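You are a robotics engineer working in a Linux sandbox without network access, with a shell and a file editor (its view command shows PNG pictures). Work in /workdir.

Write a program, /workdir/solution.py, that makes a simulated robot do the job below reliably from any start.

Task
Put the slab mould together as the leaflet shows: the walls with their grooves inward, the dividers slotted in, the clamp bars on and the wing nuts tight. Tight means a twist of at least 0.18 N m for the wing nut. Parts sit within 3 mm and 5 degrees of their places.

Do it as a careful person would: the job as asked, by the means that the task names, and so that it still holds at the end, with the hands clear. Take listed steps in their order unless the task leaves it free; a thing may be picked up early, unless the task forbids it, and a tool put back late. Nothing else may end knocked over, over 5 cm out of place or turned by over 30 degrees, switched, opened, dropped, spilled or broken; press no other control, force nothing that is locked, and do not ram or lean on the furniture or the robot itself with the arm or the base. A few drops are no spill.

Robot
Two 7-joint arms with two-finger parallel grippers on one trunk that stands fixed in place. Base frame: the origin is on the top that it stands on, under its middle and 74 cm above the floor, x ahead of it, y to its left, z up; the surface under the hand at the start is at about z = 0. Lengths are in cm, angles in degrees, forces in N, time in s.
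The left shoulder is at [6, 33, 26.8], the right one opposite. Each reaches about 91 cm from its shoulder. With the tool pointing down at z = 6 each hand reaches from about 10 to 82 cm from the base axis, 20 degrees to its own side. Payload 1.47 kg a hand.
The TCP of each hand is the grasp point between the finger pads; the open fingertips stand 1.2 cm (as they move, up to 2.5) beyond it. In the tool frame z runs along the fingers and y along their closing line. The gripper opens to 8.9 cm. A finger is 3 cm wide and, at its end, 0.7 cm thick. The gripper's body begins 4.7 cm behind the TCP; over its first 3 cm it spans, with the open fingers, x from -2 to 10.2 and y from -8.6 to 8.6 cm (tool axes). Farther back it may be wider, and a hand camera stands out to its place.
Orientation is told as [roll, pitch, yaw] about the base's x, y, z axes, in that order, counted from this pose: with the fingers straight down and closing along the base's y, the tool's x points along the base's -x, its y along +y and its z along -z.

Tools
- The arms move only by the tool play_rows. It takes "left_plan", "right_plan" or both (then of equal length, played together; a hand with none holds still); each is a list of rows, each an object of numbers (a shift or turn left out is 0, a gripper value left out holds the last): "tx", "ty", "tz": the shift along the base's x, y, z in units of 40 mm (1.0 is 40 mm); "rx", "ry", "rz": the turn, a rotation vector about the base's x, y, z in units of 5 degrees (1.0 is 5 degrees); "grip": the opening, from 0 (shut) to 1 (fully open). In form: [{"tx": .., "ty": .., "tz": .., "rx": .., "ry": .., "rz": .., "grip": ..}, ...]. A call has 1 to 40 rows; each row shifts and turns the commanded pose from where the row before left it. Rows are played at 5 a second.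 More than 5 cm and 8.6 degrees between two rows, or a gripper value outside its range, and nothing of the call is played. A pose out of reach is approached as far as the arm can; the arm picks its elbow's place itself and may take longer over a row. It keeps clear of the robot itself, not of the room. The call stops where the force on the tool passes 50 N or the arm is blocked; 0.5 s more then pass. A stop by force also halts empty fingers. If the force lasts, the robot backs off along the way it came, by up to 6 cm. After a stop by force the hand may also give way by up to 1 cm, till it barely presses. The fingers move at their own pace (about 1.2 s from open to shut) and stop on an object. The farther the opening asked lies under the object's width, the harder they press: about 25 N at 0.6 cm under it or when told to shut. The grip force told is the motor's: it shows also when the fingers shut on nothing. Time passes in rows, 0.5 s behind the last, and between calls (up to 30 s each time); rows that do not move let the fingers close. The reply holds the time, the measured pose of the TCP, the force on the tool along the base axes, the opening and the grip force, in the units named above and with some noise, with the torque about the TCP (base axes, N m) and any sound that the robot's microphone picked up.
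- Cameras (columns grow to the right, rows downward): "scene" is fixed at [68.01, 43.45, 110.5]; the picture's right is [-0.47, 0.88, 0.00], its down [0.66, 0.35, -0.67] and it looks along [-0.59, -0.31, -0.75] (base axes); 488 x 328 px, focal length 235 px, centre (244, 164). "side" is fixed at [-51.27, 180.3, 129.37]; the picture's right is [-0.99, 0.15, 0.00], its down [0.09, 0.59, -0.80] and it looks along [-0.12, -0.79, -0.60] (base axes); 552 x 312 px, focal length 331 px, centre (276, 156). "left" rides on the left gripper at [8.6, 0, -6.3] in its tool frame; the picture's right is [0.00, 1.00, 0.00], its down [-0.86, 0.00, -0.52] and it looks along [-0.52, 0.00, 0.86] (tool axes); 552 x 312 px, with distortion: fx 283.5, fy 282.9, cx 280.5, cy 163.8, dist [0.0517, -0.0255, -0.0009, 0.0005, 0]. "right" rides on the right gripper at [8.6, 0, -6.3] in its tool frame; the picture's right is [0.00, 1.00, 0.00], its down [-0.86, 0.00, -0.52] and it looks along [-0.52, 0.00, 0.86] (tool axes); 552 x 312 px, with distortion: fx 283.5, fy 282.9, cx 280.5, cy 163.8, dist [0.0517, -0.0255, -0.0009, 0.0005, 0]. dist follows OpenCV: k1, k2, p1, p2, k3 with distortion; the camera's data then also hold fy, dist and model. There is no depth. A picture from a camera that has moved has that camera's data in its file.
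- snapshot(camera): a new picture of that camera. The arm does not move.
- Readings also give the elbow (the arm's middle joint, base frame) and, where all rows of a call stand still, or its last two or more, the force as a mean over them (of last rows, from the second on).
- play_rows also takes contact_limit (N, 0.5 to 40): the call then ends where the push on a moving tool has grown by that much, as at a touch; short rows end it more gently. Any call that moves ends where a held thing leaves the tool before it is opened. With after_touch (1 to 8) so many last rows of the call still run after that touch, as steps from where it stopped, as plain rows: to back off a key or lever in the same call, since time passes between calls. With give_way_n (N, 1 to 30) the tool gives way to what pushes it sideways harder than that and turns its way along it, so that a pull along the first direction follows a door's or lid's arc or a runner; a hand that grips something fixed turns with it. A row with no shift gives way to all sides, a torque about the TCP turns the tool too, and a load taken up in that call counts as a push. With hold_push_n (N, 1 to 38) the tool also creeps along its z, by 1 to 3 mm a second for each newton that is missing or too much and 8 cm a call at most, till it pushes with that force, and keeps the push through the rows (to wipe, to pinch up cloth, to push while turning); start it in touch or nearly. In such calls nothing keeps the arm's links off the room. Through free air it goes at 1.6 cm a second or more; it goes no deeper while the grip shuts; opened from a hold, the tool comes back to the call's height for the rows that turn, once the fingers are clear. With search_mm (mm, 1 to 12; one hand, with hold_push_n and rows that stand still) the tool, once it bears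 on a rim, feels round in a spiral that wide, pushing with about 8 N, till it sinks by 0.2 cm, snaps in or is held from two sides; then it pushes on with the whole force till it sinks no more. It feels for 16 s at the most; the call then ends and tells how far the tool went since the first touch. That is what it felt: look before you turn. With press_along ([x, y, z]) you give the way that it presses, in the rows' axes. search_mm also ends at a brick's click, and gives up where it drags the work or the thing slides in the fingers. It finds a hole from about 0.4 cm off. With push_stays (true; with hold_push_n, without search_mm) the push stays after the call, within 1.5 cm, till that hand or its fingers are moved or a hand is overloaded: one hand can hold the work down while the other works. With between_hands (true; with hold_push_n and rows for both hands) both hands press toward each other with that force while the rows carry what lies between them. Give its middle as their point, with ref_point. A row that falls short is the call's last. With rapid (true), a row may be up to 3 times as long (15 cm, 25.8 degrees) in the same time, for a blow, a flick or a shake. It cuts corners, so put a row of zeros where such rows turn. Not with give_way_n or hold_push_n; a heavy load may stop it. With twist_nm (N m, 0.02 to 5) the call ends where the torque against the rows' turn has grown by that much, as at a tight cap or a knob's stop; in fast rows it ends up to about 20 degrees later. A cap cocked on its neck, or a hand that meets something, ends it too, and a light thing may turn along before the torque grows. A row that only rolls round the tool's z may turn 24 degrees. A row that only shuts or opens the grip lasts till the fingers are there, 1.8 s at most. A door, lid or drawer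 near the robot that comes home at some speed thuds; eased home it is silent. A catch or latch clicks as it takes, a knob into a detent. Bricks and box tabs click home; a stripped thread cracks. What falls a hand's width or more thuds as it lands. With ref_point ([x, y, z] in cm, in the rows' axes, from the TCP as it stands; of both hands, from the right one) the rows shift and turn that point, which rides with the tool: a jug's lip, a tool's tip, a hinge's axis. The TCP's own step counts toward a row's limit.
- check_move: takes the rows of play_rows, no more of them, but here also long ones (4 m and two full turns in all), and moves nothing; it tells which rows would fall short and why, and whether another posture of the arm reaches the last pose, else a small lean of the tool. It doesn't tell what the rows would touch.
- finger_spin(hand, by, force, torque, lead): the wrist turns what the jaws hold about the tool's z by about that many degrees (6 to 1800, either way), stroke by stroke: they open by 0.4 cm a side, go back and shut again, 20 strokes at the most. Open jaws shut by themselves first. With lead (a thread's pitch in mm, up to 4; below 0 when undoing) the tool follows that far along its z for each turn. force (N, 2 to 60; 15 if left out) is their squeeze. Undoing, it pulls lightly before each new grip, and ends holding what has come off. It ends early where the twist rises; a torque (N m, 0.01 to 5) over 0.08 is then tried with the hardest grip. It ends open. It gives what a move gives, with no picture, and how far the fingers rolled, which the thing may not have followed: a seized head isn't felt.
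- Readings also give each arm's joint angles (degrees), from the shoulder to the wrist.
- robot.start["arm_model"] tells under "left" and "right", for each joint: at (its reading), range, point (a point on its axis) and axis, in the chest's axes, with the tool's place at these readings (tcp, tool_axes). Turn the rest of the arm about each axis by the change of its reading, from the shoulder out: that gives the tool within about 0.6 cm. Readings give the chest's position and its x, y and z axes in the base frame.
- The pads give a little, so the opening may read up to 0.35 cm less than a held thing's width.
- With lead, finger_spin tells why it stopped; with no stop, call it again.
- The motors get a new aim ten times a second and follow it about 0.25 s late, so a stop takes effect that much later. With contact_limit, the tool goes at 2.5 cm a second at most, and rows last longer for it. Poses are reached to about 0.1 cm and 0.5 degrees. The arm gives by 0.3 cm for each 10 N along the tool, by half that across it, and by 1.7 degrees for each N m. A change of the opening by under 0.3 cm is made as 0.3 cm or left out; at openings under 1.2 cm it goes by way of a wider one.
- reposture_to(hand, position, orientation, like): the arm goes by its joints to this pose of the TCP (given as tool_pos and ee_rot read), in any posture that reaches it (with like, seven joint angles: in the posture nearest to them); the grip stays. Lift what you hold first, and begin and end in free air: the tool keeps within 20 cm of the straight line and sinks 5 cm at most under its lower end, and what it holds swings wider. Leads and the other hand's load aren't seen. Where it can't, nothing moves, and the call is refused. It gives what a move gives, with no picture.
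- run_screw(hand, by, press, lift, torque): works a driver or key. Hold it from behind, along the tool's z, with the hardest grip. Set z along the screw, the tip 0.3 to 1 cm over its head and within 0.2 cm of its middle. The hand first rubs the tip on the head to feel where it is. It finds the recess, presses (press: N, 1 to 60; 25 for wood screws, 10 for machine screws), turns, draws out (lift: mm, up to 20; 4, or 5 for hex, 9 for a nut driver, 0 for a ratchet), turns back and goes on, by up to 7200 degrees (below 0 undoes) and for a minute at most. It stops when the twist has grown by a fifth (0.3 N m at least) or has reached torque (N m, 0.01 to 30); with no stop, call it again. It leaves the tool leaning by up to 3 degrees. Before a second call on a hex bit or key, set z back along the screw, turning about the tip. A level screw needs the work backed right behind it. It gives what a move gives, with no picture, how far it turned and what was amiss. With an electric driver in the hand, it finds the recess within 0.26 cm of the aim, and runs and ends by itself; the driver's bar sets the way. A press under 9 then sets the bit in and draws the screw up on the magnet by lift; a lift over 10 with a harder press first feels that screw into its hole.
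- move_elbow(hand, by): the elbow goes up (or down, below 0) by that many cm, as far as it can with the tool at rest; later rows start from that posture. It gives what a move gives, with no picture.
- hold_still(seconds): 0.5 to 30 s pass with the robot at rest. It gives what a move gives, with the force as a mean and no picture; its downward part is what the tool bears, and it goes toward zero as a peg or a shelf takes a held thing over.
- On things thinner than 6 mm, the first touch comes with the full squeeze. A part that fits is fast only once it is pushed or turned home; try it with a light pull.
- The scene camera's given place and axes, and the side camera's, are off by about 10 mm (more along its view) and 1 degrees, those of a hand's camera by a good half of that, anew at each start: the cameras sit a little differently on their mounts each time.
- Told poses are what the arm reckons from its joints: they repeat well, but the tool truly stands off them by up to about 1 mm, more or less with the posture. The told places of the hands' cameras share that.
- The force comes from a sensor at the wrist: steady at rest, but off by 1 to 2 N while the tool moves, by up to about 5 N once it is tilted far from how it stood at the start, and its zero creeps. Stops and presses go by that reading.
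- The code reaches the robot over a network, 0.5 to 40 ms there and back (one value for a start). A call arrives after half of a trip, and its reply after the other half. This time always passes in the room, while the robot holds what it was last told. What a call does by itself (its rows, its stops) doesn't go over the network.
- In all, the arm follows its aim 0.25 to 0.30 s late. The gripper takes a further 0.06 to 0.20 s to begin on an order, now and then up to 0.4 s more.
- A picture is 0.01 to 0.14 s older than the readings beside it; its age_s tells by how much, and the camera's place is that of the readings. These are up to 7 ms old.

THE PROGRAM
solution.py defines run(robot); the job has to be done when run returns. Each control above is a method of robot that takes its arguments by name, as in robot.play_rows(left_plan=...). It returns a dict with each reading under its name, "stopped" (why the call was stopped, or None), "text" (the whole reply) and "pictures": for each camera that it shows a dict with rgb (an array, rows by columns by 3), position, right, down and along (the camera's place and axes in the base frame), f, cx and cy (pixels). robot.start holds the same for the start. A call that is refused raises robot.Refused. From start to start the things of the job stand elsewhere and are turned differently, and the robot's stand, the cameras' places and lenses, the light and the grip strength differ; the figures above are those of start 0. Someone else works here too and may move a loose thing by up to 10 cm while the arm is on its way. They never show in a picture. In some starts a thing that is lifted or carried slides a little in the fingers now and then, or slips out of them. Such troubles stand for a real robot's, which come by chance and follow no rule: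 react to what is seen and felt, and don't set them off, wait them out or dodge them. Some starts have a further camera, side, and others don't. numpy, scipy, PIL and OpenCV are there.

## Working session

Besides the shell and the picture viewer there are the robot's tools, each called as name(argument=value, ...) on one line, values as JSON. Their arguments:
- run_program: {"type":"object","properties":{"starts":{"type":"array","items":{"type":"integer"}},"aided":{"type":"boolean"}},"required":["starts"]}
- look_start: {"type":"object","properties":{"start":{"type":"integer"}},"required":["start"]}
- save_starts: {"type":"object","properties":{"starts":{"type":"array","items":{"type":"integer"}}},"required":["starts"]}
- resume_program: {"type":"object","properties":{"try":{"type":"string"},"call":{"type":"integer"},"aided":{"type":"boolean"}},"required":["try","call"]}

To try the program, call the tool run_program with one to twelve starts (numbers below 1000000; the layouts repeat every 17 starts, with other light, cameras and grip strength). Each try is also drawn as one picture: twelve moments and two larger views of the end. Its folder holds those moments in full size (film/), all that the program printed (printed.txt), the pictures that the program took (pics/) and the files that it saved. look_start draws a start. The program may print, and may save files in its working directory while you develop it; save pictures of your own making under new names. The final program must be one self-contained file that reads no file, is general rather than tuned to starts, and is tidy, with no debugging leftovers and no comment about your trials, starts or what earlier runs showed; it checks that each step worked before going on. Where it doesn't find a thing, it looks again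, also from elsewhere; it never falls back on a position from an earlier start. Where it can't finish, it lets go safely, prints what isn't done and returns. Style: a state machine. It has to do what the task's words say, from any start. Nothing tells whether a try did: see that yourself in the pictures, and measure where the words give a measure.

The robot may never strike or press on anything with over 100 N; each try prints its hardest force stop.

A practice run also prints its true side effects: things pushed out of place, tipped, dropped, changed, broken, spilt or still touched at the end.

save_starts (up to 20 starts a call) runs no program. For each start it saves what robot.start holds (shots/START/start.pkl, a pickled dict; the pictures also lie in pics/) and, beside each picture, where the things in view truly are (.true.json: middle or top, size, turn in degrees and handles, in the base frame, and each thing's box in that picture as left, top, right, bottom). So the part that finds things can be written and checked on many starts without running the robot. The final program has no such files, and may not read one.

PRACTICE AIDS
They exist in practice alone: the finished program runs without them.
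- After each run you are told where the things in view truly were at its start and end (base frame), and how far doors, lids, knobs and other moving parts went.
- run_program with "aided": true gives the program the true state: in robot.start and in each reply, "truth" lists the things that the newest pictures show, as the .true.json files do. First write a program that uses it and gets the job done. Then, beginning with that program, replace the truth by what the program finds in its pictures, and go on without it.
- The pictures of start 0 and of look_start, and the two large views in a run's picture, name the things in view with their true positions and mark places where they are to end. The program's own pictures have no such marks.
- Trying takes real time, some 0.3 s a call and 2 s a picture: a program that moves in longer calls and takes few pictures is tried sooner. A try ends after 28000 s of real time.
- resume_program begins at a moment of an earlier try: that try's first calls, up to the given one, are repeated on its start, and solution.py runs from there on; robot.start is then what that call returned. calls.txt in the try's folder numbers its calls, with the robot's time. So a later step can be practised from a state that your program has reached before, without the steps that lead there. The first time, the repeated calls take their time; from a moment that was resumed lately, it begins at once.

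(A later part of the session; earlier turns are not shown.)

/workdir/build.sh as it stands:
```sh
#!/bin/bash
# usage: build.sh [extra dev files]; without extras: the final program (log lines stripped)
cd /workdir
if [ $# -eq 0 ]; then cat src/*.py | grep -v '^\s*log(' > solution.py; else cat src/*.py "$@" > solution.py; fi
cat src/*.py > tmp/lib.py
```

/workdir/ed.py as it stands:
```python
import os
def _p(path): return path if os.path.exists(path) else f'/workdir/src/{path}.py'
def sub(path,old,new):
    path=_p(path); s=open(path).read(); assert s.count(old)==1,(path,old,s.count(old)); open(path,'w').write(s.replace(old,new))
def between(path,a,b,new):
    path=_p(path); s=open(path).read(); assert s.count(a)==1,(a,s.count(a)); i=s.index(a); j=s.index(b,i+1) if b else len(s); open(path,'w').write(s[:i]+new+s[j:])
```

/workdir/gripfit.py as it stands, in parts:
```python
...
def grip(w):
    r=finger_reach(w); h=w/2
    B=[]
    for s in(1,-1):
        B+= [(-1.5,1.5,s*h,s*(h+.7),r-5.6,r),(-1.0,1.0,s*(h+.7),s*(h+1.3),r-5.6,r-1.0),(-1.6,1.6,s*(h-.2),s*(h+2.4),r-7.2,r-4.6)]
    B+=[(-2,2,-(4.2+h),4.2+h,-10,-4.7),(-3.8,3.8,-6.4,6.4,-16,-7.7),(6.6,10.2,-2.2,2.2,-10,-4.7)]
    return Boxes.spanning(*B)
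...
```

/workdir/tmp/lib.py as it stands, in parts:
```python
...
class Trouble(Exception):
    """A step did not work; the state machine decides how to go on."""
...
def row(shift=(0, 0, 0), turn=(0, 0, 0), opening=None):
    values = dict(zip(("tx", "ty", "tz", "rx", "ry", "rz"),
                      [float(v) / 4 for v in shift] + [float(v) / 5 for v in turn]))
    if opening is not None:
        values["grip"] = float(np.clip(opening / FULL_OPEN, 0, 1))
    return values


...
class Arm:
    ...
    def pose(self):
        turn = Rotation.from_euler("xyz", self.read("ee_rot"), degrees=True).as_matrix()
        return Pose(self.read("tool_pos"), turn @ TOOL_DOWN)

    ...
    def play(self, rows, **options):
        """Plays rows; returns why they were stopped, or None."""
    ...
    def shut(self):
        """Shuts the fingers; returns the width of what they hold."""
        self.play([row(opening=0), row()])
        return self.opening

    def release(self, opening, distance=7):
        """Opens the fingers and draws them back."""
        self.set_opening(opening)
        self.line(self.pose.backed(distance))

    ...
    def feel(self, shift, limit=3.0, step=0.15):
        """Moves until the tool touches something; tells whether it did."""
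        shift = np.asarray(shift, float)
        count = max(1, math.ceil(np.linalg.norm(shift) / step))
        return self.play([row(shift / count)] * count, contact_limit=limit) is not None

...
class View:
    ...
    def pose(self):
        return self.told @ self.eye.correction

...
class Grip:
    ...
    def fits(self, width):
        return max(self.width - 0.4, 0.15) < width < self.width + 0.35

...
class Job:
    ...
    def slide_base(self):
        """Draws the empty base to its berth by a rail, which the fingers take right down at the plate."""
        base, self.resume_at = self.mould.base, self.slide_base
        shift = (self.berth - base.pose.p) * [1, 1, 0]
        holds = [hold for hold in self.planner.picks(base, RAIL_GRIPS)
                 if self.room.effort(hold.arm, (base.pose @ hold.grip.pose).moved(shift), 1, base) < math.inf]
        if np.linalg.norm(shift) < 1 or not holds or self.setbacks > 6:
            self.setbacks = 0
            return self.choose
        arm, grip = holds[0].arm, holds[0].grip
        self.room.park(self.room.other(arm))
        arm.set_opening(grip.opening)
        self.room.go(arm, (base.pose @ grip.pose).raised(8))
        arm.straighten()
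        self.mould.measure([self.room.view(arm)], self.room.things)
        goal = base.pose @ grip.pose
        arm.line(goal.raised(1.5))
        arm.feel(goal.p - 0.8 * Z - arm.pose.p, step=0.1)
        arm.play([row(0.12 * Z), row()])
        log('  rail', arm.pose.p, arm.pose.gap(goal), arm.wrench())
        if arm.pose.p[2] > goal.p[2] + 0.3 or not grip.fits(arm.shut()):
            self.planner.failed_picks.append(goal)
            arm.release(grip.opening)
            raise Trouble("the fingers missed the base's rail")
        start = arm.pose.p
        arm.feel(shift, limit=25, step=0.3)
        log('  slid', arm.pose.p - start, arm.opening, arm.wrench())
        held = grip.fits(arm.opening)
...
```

```bash
cd /workdir; ls runs/045_start149; sed -n 118,145p runs/045_start149/calls.txt | cut -c1-300; grep -n "FORCESTOP" -A0 runs/045_start{92,149,166,98}/out.txt | cut -c1-900; cat devlog.py
```

```text
calls.txt
film
film.png
out.txt
pics
printed.txt
shots.pkl
solution.py
states.pkl
118 263.3 s play_rows
119 264.9 s reposture_to
120 267.8 s play_rows
121 267.8 s snapshot
122 269.1 s play_rows
123 273.6 s play_rows
124 274.5 s play_rows
125 275.8 s play_rows
126 278.3 s play_rows
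127 279.4 s play_rows
128 280.8 s play_rows
129 280.8 s snapshot
130 284.1 s play_rows
131 285.3 s reposture_to
132 286.2 s play_rows
133 287.4 s play_rows
134 287.4 s snapshot
135 288.8 s play_rows
136 293.2 s play_rows
137 294.1 s play_rows
138 295.7 s play_rows
139 297.8 s play_rows
140 299.3 s play_rows
141 300.6 s play_rows
142 300.6 s snapshot
runs/045_start92/out.txt:71:   FORCESTOP 132 play_rows {} stops so far: 1, the hardest at 50 N | stopped in row 1 (right hand): the force on the tool passed its limit at 50 N (the readings are from after the stop); the commanded pose is now the measured one [8.82, 64.83, 34.05] [43.71, -33.43, 4.51]
--
runs/045_start149/out.txt:72:   FORCESTOP 126 play_rows {'contact_limit': 25} stops so far: 1, the hardest at 50 N | stopped in row 11 (left hand): the force on the tool passed its limit at 50 N (the readings are from after the stop); the commanded pose is now the measured one [41.7, 27.74, 4.48] [8.77, -64.81, 33.99]
--
runs/045_start149/out.txt:79:   FORCESTOP 130 play_rows {'contact_limit': 10} stops so far: 1, the hardest at 50 N [41.71, 27.74, 18.09] [8.77, -64.81, 33.99]
--
runs/045_start149/out.txt:84:   FORCESTOP 135 play_rows {} stops so far: 1, the hardest at 50 N [41.59, 27.73, 6.19] [8.77, -64.78, 34.0]
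--
runs/045_start166/out.txt:73:   FORCESTOP 127 play_rows {'contact_limit': 25} stops so far: 1, the hardest at 50 N | stopped in row 9 (left hand): the force on the tool passed its limit at 50 N (the readings are from after the stop); the commanded pose is now the measured one [41.51, 27.75, 4.53] [8.76, -64.87, 33.93]
--
runs/045_start166/out.txt:80:   FORCESTOP 131 play_rows {'contact_limit': 10} stops so far: 1, the hardest at 50 N [41.39, 27.74, 17.91] [8.76, -64.86, 33.92]
--
runs/045_start166/out.txt:85:   FORCESTOP 136 play_rows {} stops so far: 1, the hardest at 50 N [41.55, 27.87, 6.01] [8.75, -64.85, 33.9]
--
runs/045_start98/out.txt:65:   FORCESTOP 119 play_rows {'contact_limit': 3.0} stops so far: 1, the hardest at 50 N | stopped in row 19 (left hand): the force on the tool passed its limit at 50 N (the readings are from after the stop); the commanded pose is now the measured one [39.9, 27.67, 4.52] [8.73, -64.85, 34.01]


# ================= dev only
import pickle, time
np.set_printoptions(precision=3,suppress=True,linewidth=200)
OUT=open('out.txt','w')
def log(*a): print(*a,file=OUT,flush=True)
def st(tag,a): log(tag,a.hand,a.pose.p,a.read('ee_rot'),a.read('joint angles'),'F',a.read('contact_force'),'T',a.read('wrist_torque'),'w',a.opening,a.read('grasp_force'))
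SHOTS=[]; TAG=['']
_view=Room.view
def _v(self,arm):
    v=_view(self,arm); r=arm.link.reading
    SHOTS.append(dict(hand=arm.hand,tag=TAG[0],picture=r['pictures'][arm.hand],reading={k:x for k,x in r.items() if k not in('pictures','text')})); v.number=len(SHOTS)-1
    return v
Room.view=_v
_ti=Trouble.__init__
def _t(self,*a): log('   TROUBLE',*a); Exception.__init__(self,*a)
Trouble.__init__=_t
_rep=Arm.reposture
def _r(self,goal): log('   reposture',self.hand,self.read('joint angles')); _rep(self,goal)
Arm.reposture=_r
def dump(robot): pickle.dump(dict(shots=SHOTS,start={k:v for k,v in robot.start.items() if k!='pictures'}),open('shots.pkl','wb'))
_arr=Arm.follow
def _a(self,path,step=3.0):
    j=self.read('joint angles'); goal=path[-1]
    try: _arr(self,path,step)
    except Trouble:
        log('     from',j,'goal',goal.p,self.chain.solve(goal,True)); st('     at',self); log('     ',said(self.link.reading['text'])); raise
Arm.follow=_a
import io, base64, zlib
CALLS=[0]
_call=Link.call
def _c(self,name,**k):
    r=_call(self,name,**k); CALLS[0]+=1
    if 'leant' in r.get('text','') : log('   LEANT',CALLS[0],said(r['text']))
    if r.get('stops so far')!=STOPS[0]: STOPS[0]=r.get('stops so far'); log('   FORCESTOP',CALLS[0],name,{a:b for a,b in k.items() if 'plan' not in a},said(r['text']),r['left_tool_pos'],r['right_tool_pos']) if STOPS[0] else None
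    return r
STOPS=[None]
Link.call=_c
def _named():
    d={k:v for k,v in globals().items() if isinstance(v,(type,Kind)) and getattr(v,'__module__','')==Kind.__module__}
    return d
class _P(pickle.Pickler):
    def persistent_id(s,o):
        if isinstance(o,Link): return 'link'
        if isinstance(o,View): return 'view'
        return s.names.get(id(o))
def save_state(job,state):
    f=io.BytesIO(); p=_P(f); p.names={id(v):k for k,v in _named().items()}; job.reading={k:x for k,x in job.arms[0].link.reading.items() if k not in('pictures','text','truth')}; p.dump((job,state.__name__))
    STATES[CALLS[0]]=base64.b64encode(zlib.compress(f.getvalue())).decode()
STATES={}
def load_state(robot,text):
    link=Link(robot)
    class U(pickle.Unpickler):
        def persistent_load(s,k): return link if k=='link' else None if k=='view' else globals()[k]
    job,name=U(io.BytesIO(zlib.decompress(base64.b64decode(text)))).load()
    job.views=[]
    return job,getattr(job,name)
def dump(robot):
    pickle.dump(dict(shots=SHOTS,start={k:v for k,v in robot.start.items() if k!='pictures'}),open('shots.pkl','wb'))
    pickle.dump(STATES,open('states.pkl','wb'))
RESUME=None
JOB=[None]
def STOP(job,state): return False
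_ls=load_state
def load_state(robot,text):
    job,state=_ls(robot,text)
    for t in job.room.things+([job.plan.thing] if job.plan else []): t.views=[v for v in t.views if v]
    upgrade(job)
    return job,state
def said(t): return ' | '.join(l for l in t.split('\n') if not l.startswith(('left_','right_','chest','clock')) and 'joints allow' not in l)[:400]

def upgrade(job):
    room=job.room
    room.__dict__.setdefault('chance',np.random.default_rng(0)); room.__dict__.setdefault('cautious',True)
    for a in job.arms: a.__dict__.setdefault('balked',False); a.__dict__.setdefault('wary',False); c=functools.partial(Boxes.column,*a.chain.shoulder[:2]); a.stem=c(6.4,0,1.5)+c(5,0,33)
    m=room.mould
    if m:
        m.__dict__.setdefault('untried',[m.steps[-1][c] for c in (0,3,1,2)]*2)
        for p in m.places: p.home=THREAD_TOP if p.kind is NUT else p.pose.p[2]
    job.__dict__.setdefault('resume_at',job.choose); job.__dict__.setdefault('pushes',0)
    if job.plan: job.plan.__dict__.setdefault('troubles',0); job.plan.__dict__.setdefault('sighted',False)
    if m:
        m.__dict__.setdefault('in_doubt',False)
        for p in m.places: p.__dict__.setdefault('rightings',0); p.__dict__.setdefault('spoilt',False)
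    if job.plan: job.plan.__dict__.setdefault('misses',0); job.plan.__dict__.setdefault('push',None)
    if m:
        for p,q in zip(m.places,[q for s in leaflet_steps() for q in s]): p.rests=q.rests
    if 'other_work' not in room.__dict__:
        f=room.fixtures; foot=Pose(f.centres[2],f.axes[2])@Pose((0,-29.75,-75))
        room.fixtures=leaflet_boxes(foot)+wall_boxes(foot)+Boxes(f.centres[3:],f.axes[3:],f.halves[3:]); room.other_work=leaflet_boxes(foot,36,120)
        parts=[t for t in room.loose if t.kind in (ONE_SLOT,TWO_SLOT)]
        if parts: room.other_work+=Holder(parts,job.bench,21.5,1.75).beyond
# reads only, so that the dev build makes the same calls as the final one
Arm.wrench=lambda self:(self.read("contact_force"),self.read("wrist_torque"))
```

```bash
cd /workdir; cat src/c_arm.py; grep -n "RAIL" src/*.py
```

```text
# ---------------------------------------------------------------- arms

FULL_OPEN = 8.87
CAMERA_AT = np.array([8.6, 0.0, -6.3])
CAMERA_SLANT = 31.2
CAMERA_ALONG = spin(-CAMERA_SLANT * Y) @ Z
LOST, BUMPED = "left the tool", "force"
FOLDED = 179.0  # with the elbow bent further than this, the arm has to swing it out sideways


def finger_reach(opening):
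    """How far the fingertips stand beyond the TCP at this opening."""
    return float(np.interp(opening, [0, 1.3, 2.7, 4.0, 5.0, 6.2, 7.5, 8.87],
                           [2.47, 2.53, 2.52, 2.44, 2.32, 2.09, 1.73, 1.24]))


def finger_boxes(opening):
    tip, pad, spans = finger_reach(opening), opening / 2, []
    for side in (1, -1):
        spans += [(-1.55, 1.55, side * pad, side * (pad + 0.7), tip - 5.0, tip),
                  (-1.0, 1.0, side * pad, side * (pad + 1.3), tip - 5.0, tip - 0.7),
                  (-1.7, 1.7, side * max(pad - 0.3, 0), side * (pad + 3.0), -4.7, tip - 4.6)]
    return Boxes.spanning(*spans)


def gripper_boxes(opening, body_margin=0.0):
    """The fingers, the gripper's body, and the camera on its bracket, in the tool's frame."""
    knuckle = 6.0 + 0.29 * opening
    body = Boxes.spanning((-1.9, 1.9, 0.9 - knuckle, knuckle - 0.9, -5.6, -4.7),
                          (-2.1, 2.1, -knuckle, knuckle, -9.0, -5.6),
                          (-3.0, 3.0, -5.6, 5.6, -10.0, -7.0), (-3.8, 3.8, -5.6, 5.6, -17.0, -10.0))
    camera = Boxes(CAMERA_AT - 1.9 * CAMERA_ALONG, spin(-CAMERA_SLANT * Y), (1.35, 1.35, 1.35))
    bracket = Boxes.rod(np.array([3.0, 0, -12.0]), CAMERA_AT - 3.0 * CAMERA_ALONG, 0.7)
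    return finger_boxes(opening) + (body + camera + bracket).grown(body_margin)


class Chain:
    """Kinematics of one arm."""

    def __init__(self, model, chest):
        self.zero = np.array(model["at"], float)
        self.limits = np.array(model["range"], float)
        self.points = chest(model["point"])
        self.axes = np.array(model["axis"], float) @ chest.R.T
        self.axes /= np.linalg.norm(self.axes, axis=1)[:, None]
        axes = Rotation.from_matrix(np.array(model["tool_axes"], float).T).as_matrix()
        self.tool = chest @ Pose(model["tcp"], axes)
        self.shoulder = self.points[0]
        self.sense = np.sign(self.axes[0, 2])

    def frames(self, joints):
        """The tool's pose, and a point and the axis of every joint."""
        R, p = np.eye(3), np.zeros(3)
        points, axes = [], []
        for point, axis, angle in zip(self.points, self.axes, joints - self.zero):
            points.append(R @ point + p)
            axes.append(R @ axis)
            R = R @ spin(axis * angle)
            p = points[-1] - R @ point
        return Pose(p, R) @ self.tool, np.array(points), np.array(axes)

    def links(self, joints):
        """Boxes around the upper arm, the forearm and the wrist."""
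        tool, points, _ = self.frames(joints)
        return (Boxes.rod(points[1], points[2], 8.0, 5.0) + Boxes.rod(points[3], points[4], 7.5, 5.0)
                + Boxes.rod(points[4], points[6], 5.5, 4.5) + Boxes.rod(points[6], tool(-16 * Z), 4.2))

    def solve(self, pose, loosely=False):
        """Elbow-up joint angles for a tool pose, or None where it is out of reach."""
        azimuth = heading(pose.p - 25 * pose.R[:, 2] - self.shoulder)
        side = pose.R[:, 1]
        roll = (heading(side) - 90 - azimuth) % 360 if abs(side[2]) < 0.7 else \
            (heading(-pose.R[:, 0]) - azimuth) % 360
        joints = np.array([self.sense * azimuth, 0, 0, 115, 0, 65, self.sense * (180 - roll)])
        free = [0, 1, 3, 4, 5, 6]
        for _ in range(40):
            tool, points, axes = self.frames(joints)
            shift, turn = tool.gap(pose)
            error = np.r_[shift, 20 * np.radians(turn)]
            if np.linalg.norm(error) < 0.02:
                joints[6] = wrap(joints[6])
                return joints if loosely or self.margin(joints) > 0 else None
            jacobian = np.c_[np.cross(axes, tool.p - points), 20 * axes].T[:, free]
            step = np.degrees(jacobian.T @ np.linalg.solve(jacobian @ jacobian.T + 0.3 * np.eye(6), error))
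            joints[free] += step * min(1.0, 20 / np.abs(step).max())
        return None

    def arc(self, first, last):
        """The tool's poses on the way from one set of joint angles to another, without the ends."""
        distance = np.linalg.norm(self.frames(last)[0].p - self.frames(first)[0].p)
        count = math.ceil(max(np.abs(last - first).max() / 10, distance / 4, 1))
        return [self.frames(joints)[0] for joints in np.linspace(first, last, count + 1)[1:-1]]

    @staticmethod
    def folding(joints):
        """The bend of the elbow; a forearm that is rolled sideways comes nearer to the shoulder."""
        return joints[3] + 7 * abs(math.sin(math.radians(joints[4])))

    def margin(self, joints):
        """Degrees left to the nearest joint limit, to a stretched elbow or wrist, or to a fully folded elbow."""
        above = np.delete(self.limits[:, 1] - joints, 3)
        return min((joints - self.limits[:, 0]).min(), above.min(), joints[3] - 27, joints[5] - 3,
                   19 + 3 * (FOLDED - self.folding(joints)))


def row(shift=(0, 0, 0), turn=(0, 0, 0), opening=None):
    values = dict(zip(("tx", "ty", "tz", "rx", "ry", "rz"),
                      [float(v) / 4 for v in shift] + [float(v) / 5 for v in turn]))
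    if opening is not None:
        values["grip"] = float(np.clip(opening / FULL_OPEN, 0, 1))
    return values


def rows_between(start, end, step=3.0, turn_step=7.5):
    shift, turn = start.gap(end)
    count = max(1, math.ceil(max(np.linalg.norm(shift) / step, np.linalg.norm(turn) / turn_step)))
    return [row(shift / count, turn / count)] * count


def roll_rows(angle, step):
    """Rows that turn the tool about the vertical."""
    count = max(1, math.ceil(abs(angle) / step))
    return [row(turn=angle / count * Z)] * count


class Link:
    """The robot and its newest readings."""

    def __init__(self, robot):
        self.robot = robot
        self.reading = dict(robot.start)

    def call(self, name, **arguments):
        try:
            reply = getattr(self.robot, name)(**arguments)
        except self.robot.Refused as refusal:
            raise NoWay(f"{name} was refused: {refusal}") from None
        self.reading.update(reply)
        return reply


class Arm:
    """Moves of one hand."""

    def __init__(self, link, hand):
        self.link, self.hand = link, hand
        start = link.robot.start
        chest = Pose(start["chest position"], Rotation.from_matrix(np.array(start["chest axes"]).T).as_matrix())
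        self.chain = Chain(start["arm_model"][hand], chest)
        column = functools.partial(Boxes.column, *self.chain.shoulder[:2])
        self.stem = column(6.4, 0, 1.5) + column(5.0, 0, 33)
        self.pedestal = self.stem + column(7.5, 15, 33)
        self.held, self.held_width = None, 0.0
        self.balked = self.wary = False
        self.eye = Eye()

    def read(self, name):
        return np.array(self.link.reading[f"{self.hand}_{name}"], float)

    @property
    def pose(self):
        turn = Rotation.from_euler("xyz", self.read("ee_rot"), degrees=True).as_matrix()
        return Pose(self.read("tool_pos"), turn @ TOOL_DOWN)

    @property
    def opening(self):
        return float(self.read("gripper_width"))

    @property
    def hand_boxes(self):
        """The gripper and what it holds, in the tool's frame."""
        return gripper_boxes(self.opening) + (self.held.boxes if self.held else Boxes())

    def boxes(self, margin=0.0):
        """The whole arm as it stands now, with a margin round its links."""
        links = self.chain.links(self.read("joint angles")).grown(margin)
        return self.pedestal + links + self.hand_boxes.placed(self.pose)

    def check_hold(self, stopped=None):
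        if self.held and (self.opening < min(0.2, self.held_width / 2) or LOST in (stopped or "")):
            kind, self.held = self.held.kind, None
            raise Missing(f"the {kind.name} slipped out of the {self.hand} hand", kind, self.pose.p)
        if self.held and self.opening < 0.75 * self.held_width - 0.1:
            self.held_width = self.opening
            raise Turned(f"the {self.held.kind.name} has turned in the {self.hand} hand")

    def play(self, rows, **options):
        """Plays rows; returns why they were stopped, or None."""
        for first in range(0, len(rows), 40):
            stopped = self.link.call("play_rows", **{f"{self.hand}_plan": rows[first:first + 40]}, **options)["stopped"]
            self.check_hold(stopped)
            if stopped:
                return stopped
        return None

    def line(self, goal, step=3.0):
        """A straight move through free air."""
        self.follow([goal], step)

    def follow(self, path, step=3.0):
        """Moves through a list of poses in free air; an arm that has once met something there goes by feel.

        It tries once more after a near miss, and where a thing that was only touched was taken for a lost one.
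        """
        for _ in range(2):
            rows = [each for start, end in zip([self.pose] + path, path) for each in rows_between(start, end, step)]
            stopped = self.play(rows + [row()], **({"contact_limit": 15} if self.wary else {})) or ""
            shift, turn = map(np.linalg.norm, self.pose.gap(path[-1]))
            if not stopped and shift < 0.6 and turn < 2:
                return
            if BUMPED in stopped and LOST not in stopped:
                self.wary = True
                raise Trouble(f"the {self.hand} hand met something on its way")
            if not stopped and shift < 2:
                path = path[-1:]
            elif LOST not in stopped:
                break
        raise NoWay(f"the {self.hand} hand did not arrive: {stopped or 'it fell short'}")

    def straighten(self):
        """Brings the elbow back over the arm where it has wandered off sideways without need."""
        plain = self.chain.solve(self.pose)
        if plain is not None and self.chain.folding(plain) < FOLDED:
            elbows = [self.chain.frames(joints)[1][2:4] for joints in (plain, self.read("joint angles"))]
            if np.linalg.norm(elbows[0] - elbows[1], axis=1).max() > 4:
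                with contextlib.suppress(NoWay):
                    self.reposture(self.pose)

    def reposture(self, goal):
        """Goes to a pose by the joints, into the elbow-up posture."""
        joints = self.chain.solve(goal)
        if joints is None:
            raise NoWay(f"a pose is out of the {self.hand} hand's reach")
        angles = Rotation.from_matrix(goal.R @ TOOL_DOWN).as_euler("xyz", degrees=True)
        self.link.call("reposture_to", hand=self.hand, position=goal.p.tolist(),
                       orientation=angles.tolist(), like=joints.tolist())
        self.check_hold()

    def set_opening(self, opening):
        self.held = None
        self.play([row(opening=opening), row()])
        return self.opening

    def shut(self):
        """Shuts the fingers; returns the width of what they hold."""
        self.play([row(opening=0), row()])
        return self.opening

    def release(self, opening, distance=7):
        """Opens the fingers and draws them back."""
        self.set_opening(opening)
        self.line(self.pose.backed(distance))

    def take(self, thing):
        """Notes a thing as held; the pads have centred it and turned it square to them."""
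        pose = self.pose.inv() @ thing.pose
        side = max(np.r_[pose.R.T, -pose.R.T], key=lambda axis: axis[1])
        pose = pose.turned(np.degrees(np.cross(side, Y)), about=2 * Z)
        self.held = Thing(thing.kind, pose.moved(-pose(thing.kind.middle)[1] * Y))
        self.held_width = self.opening

    @property
    def load(self):
        """The held part where it is in the room."""
        return Thing(self.held.kind, self.pose @ self.held.pose)

    def holding(self, pose):
        """The tool's pose that brings the held part to a pose."""
        return pose @ self.held.pose.inv()

    def twist(self, count):
        """The torque about the vertical on the tool at rest, as the mean of some readings."""
        readings = []
        for _ in range(count):
            self.play([row()])
            readings.append(self.read("wrist_torque")[2])
        return np.mean(readings)

    def feel(self, shift, limit=3.0, step=0.15):
        """Moves until the tool touches something; tells whether it did."""
        shift = np.asarray(shift, float)
        count = max(1, math.ceil(np.linalg.norm(shift) / step))
        return self.play([row(shift / count)] * count, contact_limit=limit) is not None

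    def settle(self, goal, reach=0.03, turn=0.09, tilt=0.13):
        """Brings the tool very near a pose.

        The arm comes to rest up to half a control step from its aim, and differently after each
        little excursion; so it makes excursions until the reading is good.
        """
        stages = ((lambda s, t: np.linalg.norm(t[:2]) < tilt, np.zeros(3), goal.R @ [0.9, 0.9, 0]),
                  (lambda s, t: abs(t[2]) < turn, np.zeros(3), 1.3 * Z),
                  (lambda s, t: np.linalg.norm(s[:2]) < reach and abs(s[2]) < 0.08, 0.5 * Z, np.zeros(3)))
        for stage, (good, away, twist) in enumerate(stages):
            for attempt in range(14):
                shift, angles = self.pose.gap(goal)
                if good(shift, angles):
                    break
                gain = 1.0 if attempt == 0 else 0.45
                angles = angles * ([1, 1, 1], [0, 0, 1], [0, 0, 0])[stage]
                lift = away if stage else 0.3 * Z
                self.play([row(lift + gain * shift, twist + gain * angles), row(-lift, -twist), row()])


def looking_at(point, distance, yaw, slant):
    """The tool pose from which the hand camera looks at a point, so many degrees off the vertical."""
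    R = tool_axes(yaw, CAMERA_SLANT - slant)
    return Pose(np.asarray(point, float) - R @ (CAMERA_AT + distance * CAMERA_ALONG), R)

src/d_parts.py:12:RAIL_AT, RAIL_WIDTH = 9.845, 0.76
src/d_parts.py:132:    ledges = [(-7.475, 7.475, y - RAIL_WIDTH / 2, y + RAIL_WIDTH / 2) for y in (-RAIL_AT, RAIL_AT)]
src/ga_grips.py:119:RAIL_GRIPS = [Grip(Pose((0, side * RAIL_AT, PLATE_TOP + 0.2), tool_axes(yaw)).backed(finger_reach(RAIL_WIDTH)),
src/ga_grips.py:120:                   RAIL_WIDTH, RAIL_WIDTH + 0.65, 0.0) for side in (1, -1) for yaw in (0, 180)]
src/h_job.py:151:        holds = [hold for hold in self.planner.picks(base, RAIL_GRIPS)
```

```bash
cd /workdir; grep -rhoE "hardest at [0-9]+ N" runs/*/out.txt runs/*/printed.txt 2>/dev/null | sort | uniq -c; sed -n 1,30p src/d_parts.py; sed -n 125,140p src/d_parts.py; grep -n "make_room" -A22 tmp/final_a.py | sed -n 1,60p
```

```text
    123 hardest at 50 N
      1 hardest at 52 N
      1 hardest at 58 N
    129 hardest at 86 N


# ---------------------------------------------------------------- the parts

PLATE_TOP = 2.0
FLOOR_TOP = 2.6
RIM = 7.0
STUD_TOP = 9.4
THREAD_TOP = 8.8
THREAD_PITCH = 0.1
STUDS = [(x, y) for x in (9.0, -9.0) for y in (11.0, -11.0)]
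RAIL_AT, RAIL_WIDTH = 9.845, 0.76
HOLDER_TOP = 0.8
GROOVE_DEPTH = 0.4
CELL = 2.87

# Mixes of red, green and blue in which a top face is brighter than what lies beside it.
WHITE_TINT = np.array([0.0, 0.3, 1.0])
WOOD_TINT = np.array([1.0, 0.0, -0.6])
BLUE_TINT = np.array([-1.2, 1.0, 0.7])
RED_TINT = np.array([1.0, -1.0, 0.0])


def sides_of(corners):
    return zip(corners, corners[1:] + corners[:1])


def rectangle(x0, x1, y0, y1):
    return [(x0, y0), (x1, y0), (x1, y1), (x0, y1)]

    """Corners of a wing nut's hub and of its two wings."""
    wing = [(0.75, 0.3), (1.2, 0.3), (1.72, 0.62), (1.76, 1.85), (1.5, 2.1), (1.0, 2.1), (0.85, 1.9), (0.6, 1.1)]
    hub = [radius * direction(angle) + z * Z for radius, z in ((0.87, 0), (0.6, 1.1)) for angle in range(0, 360, 45)]
    return np.array([hub] + [[(side * x, y, z) for x, z in wing for y in (0.16, -0.16)] for side in (1, -1)])


def mould_base():
    ledges = [(-7.475, 7.475, y - RAIL_WIDTH / 2, y + RAIL_WIDTH / 2) for y in (-RAIL_AT, RAIL_AT)]
    ledges += [(x - 0.44, x + 0.44, y - 0.98, y + 0.98) for x in (-11.315, 11.315) for y in (-8.8, 8.8)]
    levels = [((-12.165, 12.165, -12.36, 12.36), 0.0, PLATE_TOP, WOOD_TINT, 0.15),
              ((-8.345, 8.345, -8.145, 8.145), PLATE_TOP, FLOOR_TOP, WHITE_TINT, 0.07)]
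    levels += [(ledge, PLATE_TOP, PLATE_TOP + 0.8, WOOD_TINT, 0.07) for ledge in ledges]
    spans = [span + (low, high) for span, low, high, _, _ in levels]
    spans += [(x - 0.3, x + 0.3, y - 0.3, y + 0.3, PLATE_TOP, STUD_TOP) for x, y in STUDS]
    faces = [(rectangle(*span), high, high - low, tint, radius) for span, low, high, tint, radius in levels]
    return Kind("base", (24.4, 24.8, PLATE_TOP), [Outline(faces)], [Z], Boxes.spanning(*spans))
2198:        return self.make_room
2199-
2200:    def make_room(self):
2201-        """Where a place lies too near a shoulder for either hand, draws the empty base a little way on by a rail."""
2202:        self.resume_at = self.make_room if self.setbacks < 3 else self.choose
2203-        base, shift = self.mould.base, self.planner.best_slide()
2204-        holds = [hold for hold in self.planner.picks(base, RAIL_GRIPS)
2205-                 if self.room.effort(hold.arm, (base.pose @ hold.grip.pose).moved(shift), 1, base) < math.inf]
2206-        if not shift.any() or not holds:
2207-            return self.choose
2208-        arm, grip = holds[0].arm, holds[0].grip
2209-        self.room.park(self.room.other(arm))
2210-        arm.set_opening(grip.opening)
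2211-        self.room.go(arm, (base.pose @ grip.pose).raised(8))
2212-        arm.straighten()
2213-        self.mould.measure([self.room.view(arm)], self.room.things)
2214-        goal = base.pose @ grip.pose
2215-        arm.line(goal.raised(1.5))
2216-        arm.feel(goal.p - arm.pose.p)
2217-        if arm.pose.p[2] > goal.p[2] + 0.3 or not grip.fits(arm.shut()):
2218-            self.planner.failed_picks.append(goal)
2219-            arm.release(grip.opening)
2220-            raise Trouble("the fingers missed the base's rail")
2221-        start, self.resume_at = arm.pose.p, self.choose
2222-        arm.feel(shift + 0.15 * Z, limit=25, step=0.3)
2223-        self.mould.move_to(base.pose.moved((arm.pose.p - start) * [1, 1, 0]))
2224-        arm.release(grip.opening)
```

```bash
cd /workdir; cat > e2.py <<'EOF'
from ed import sub
sub('h_job','''        arm.feel(goal.p - 0.8 * Z - arm.pose.p, step=0.1)
        arm.play([row(0.12 * Z), row()])
''','''        arm.feel(goal.p - 0.8 * Z - arm.pose.p, step=0.08)
        arm.play([row(0.26 * Z), row()])
''')
sub('h_job','''        if arm.pose.p[2] > goal.p[2] + 0.3 or not grip.fits(arm.shut()):
            self.planner.failed_picks.append(goal)
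            arm.release(grip.opening)
            raise Trouble("the fingers missed the base's rail")
        start = arm.pose.p
        arm.feel(shift, limit=25, step=0.3)
''','''        if arm.pose.p[2] > goal.p[2] + 0.45 or not grip.fits(arm.shut()):
            self.planner.failed_picks.append(goal)
            arm.release(grip.opening)
            raise Trouble("the fingers missed the base's rail")
        start = arm.pose.p
        arm.feel(shift + 0.05 * Z, limit=25, step=0.2)
''')
sub('h_job','''which the fingers take right down at the plate."""''','''which the fingers take just over the plate."""''')
EOF
PYTHONPATH=. python e2.py; ./build.sh devlog.py stop2.py exp5.py; cat stop2.py exp5.py | head -30
```

```text
def STOP(job,state): return state==job.hover or job.all_setbacks>12

def run(robot):
    if RESUME: CALLS[0]=RESUME[0]; job,state=load_state(robot,RESUME[1])
    else: job=Job(robot); state=job.look_around
    t0=time.time(); JOB[0]=job
    try:
        while state:
            save_state(job,state)
            TAG[0]=state.__name__; log('==',state.__name__,'call',CALLS[0],'real',round(time.time()-t0),'clock',job.arms[0].link.reading['clock'],'shot',len(SHOTS))
            if STOP(job,state): break
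            try: state=state()
            except Trouble as trouble: state=job.setback(state,trouble)
        log('end',round(time.time()-t0),len(SHOTS),'setbacks',job.all_setbacks)
    except Exception:
        import traceback; log(traceback.format_exc()); print(traceback.format_exc())
    finally: dump(robot)
```

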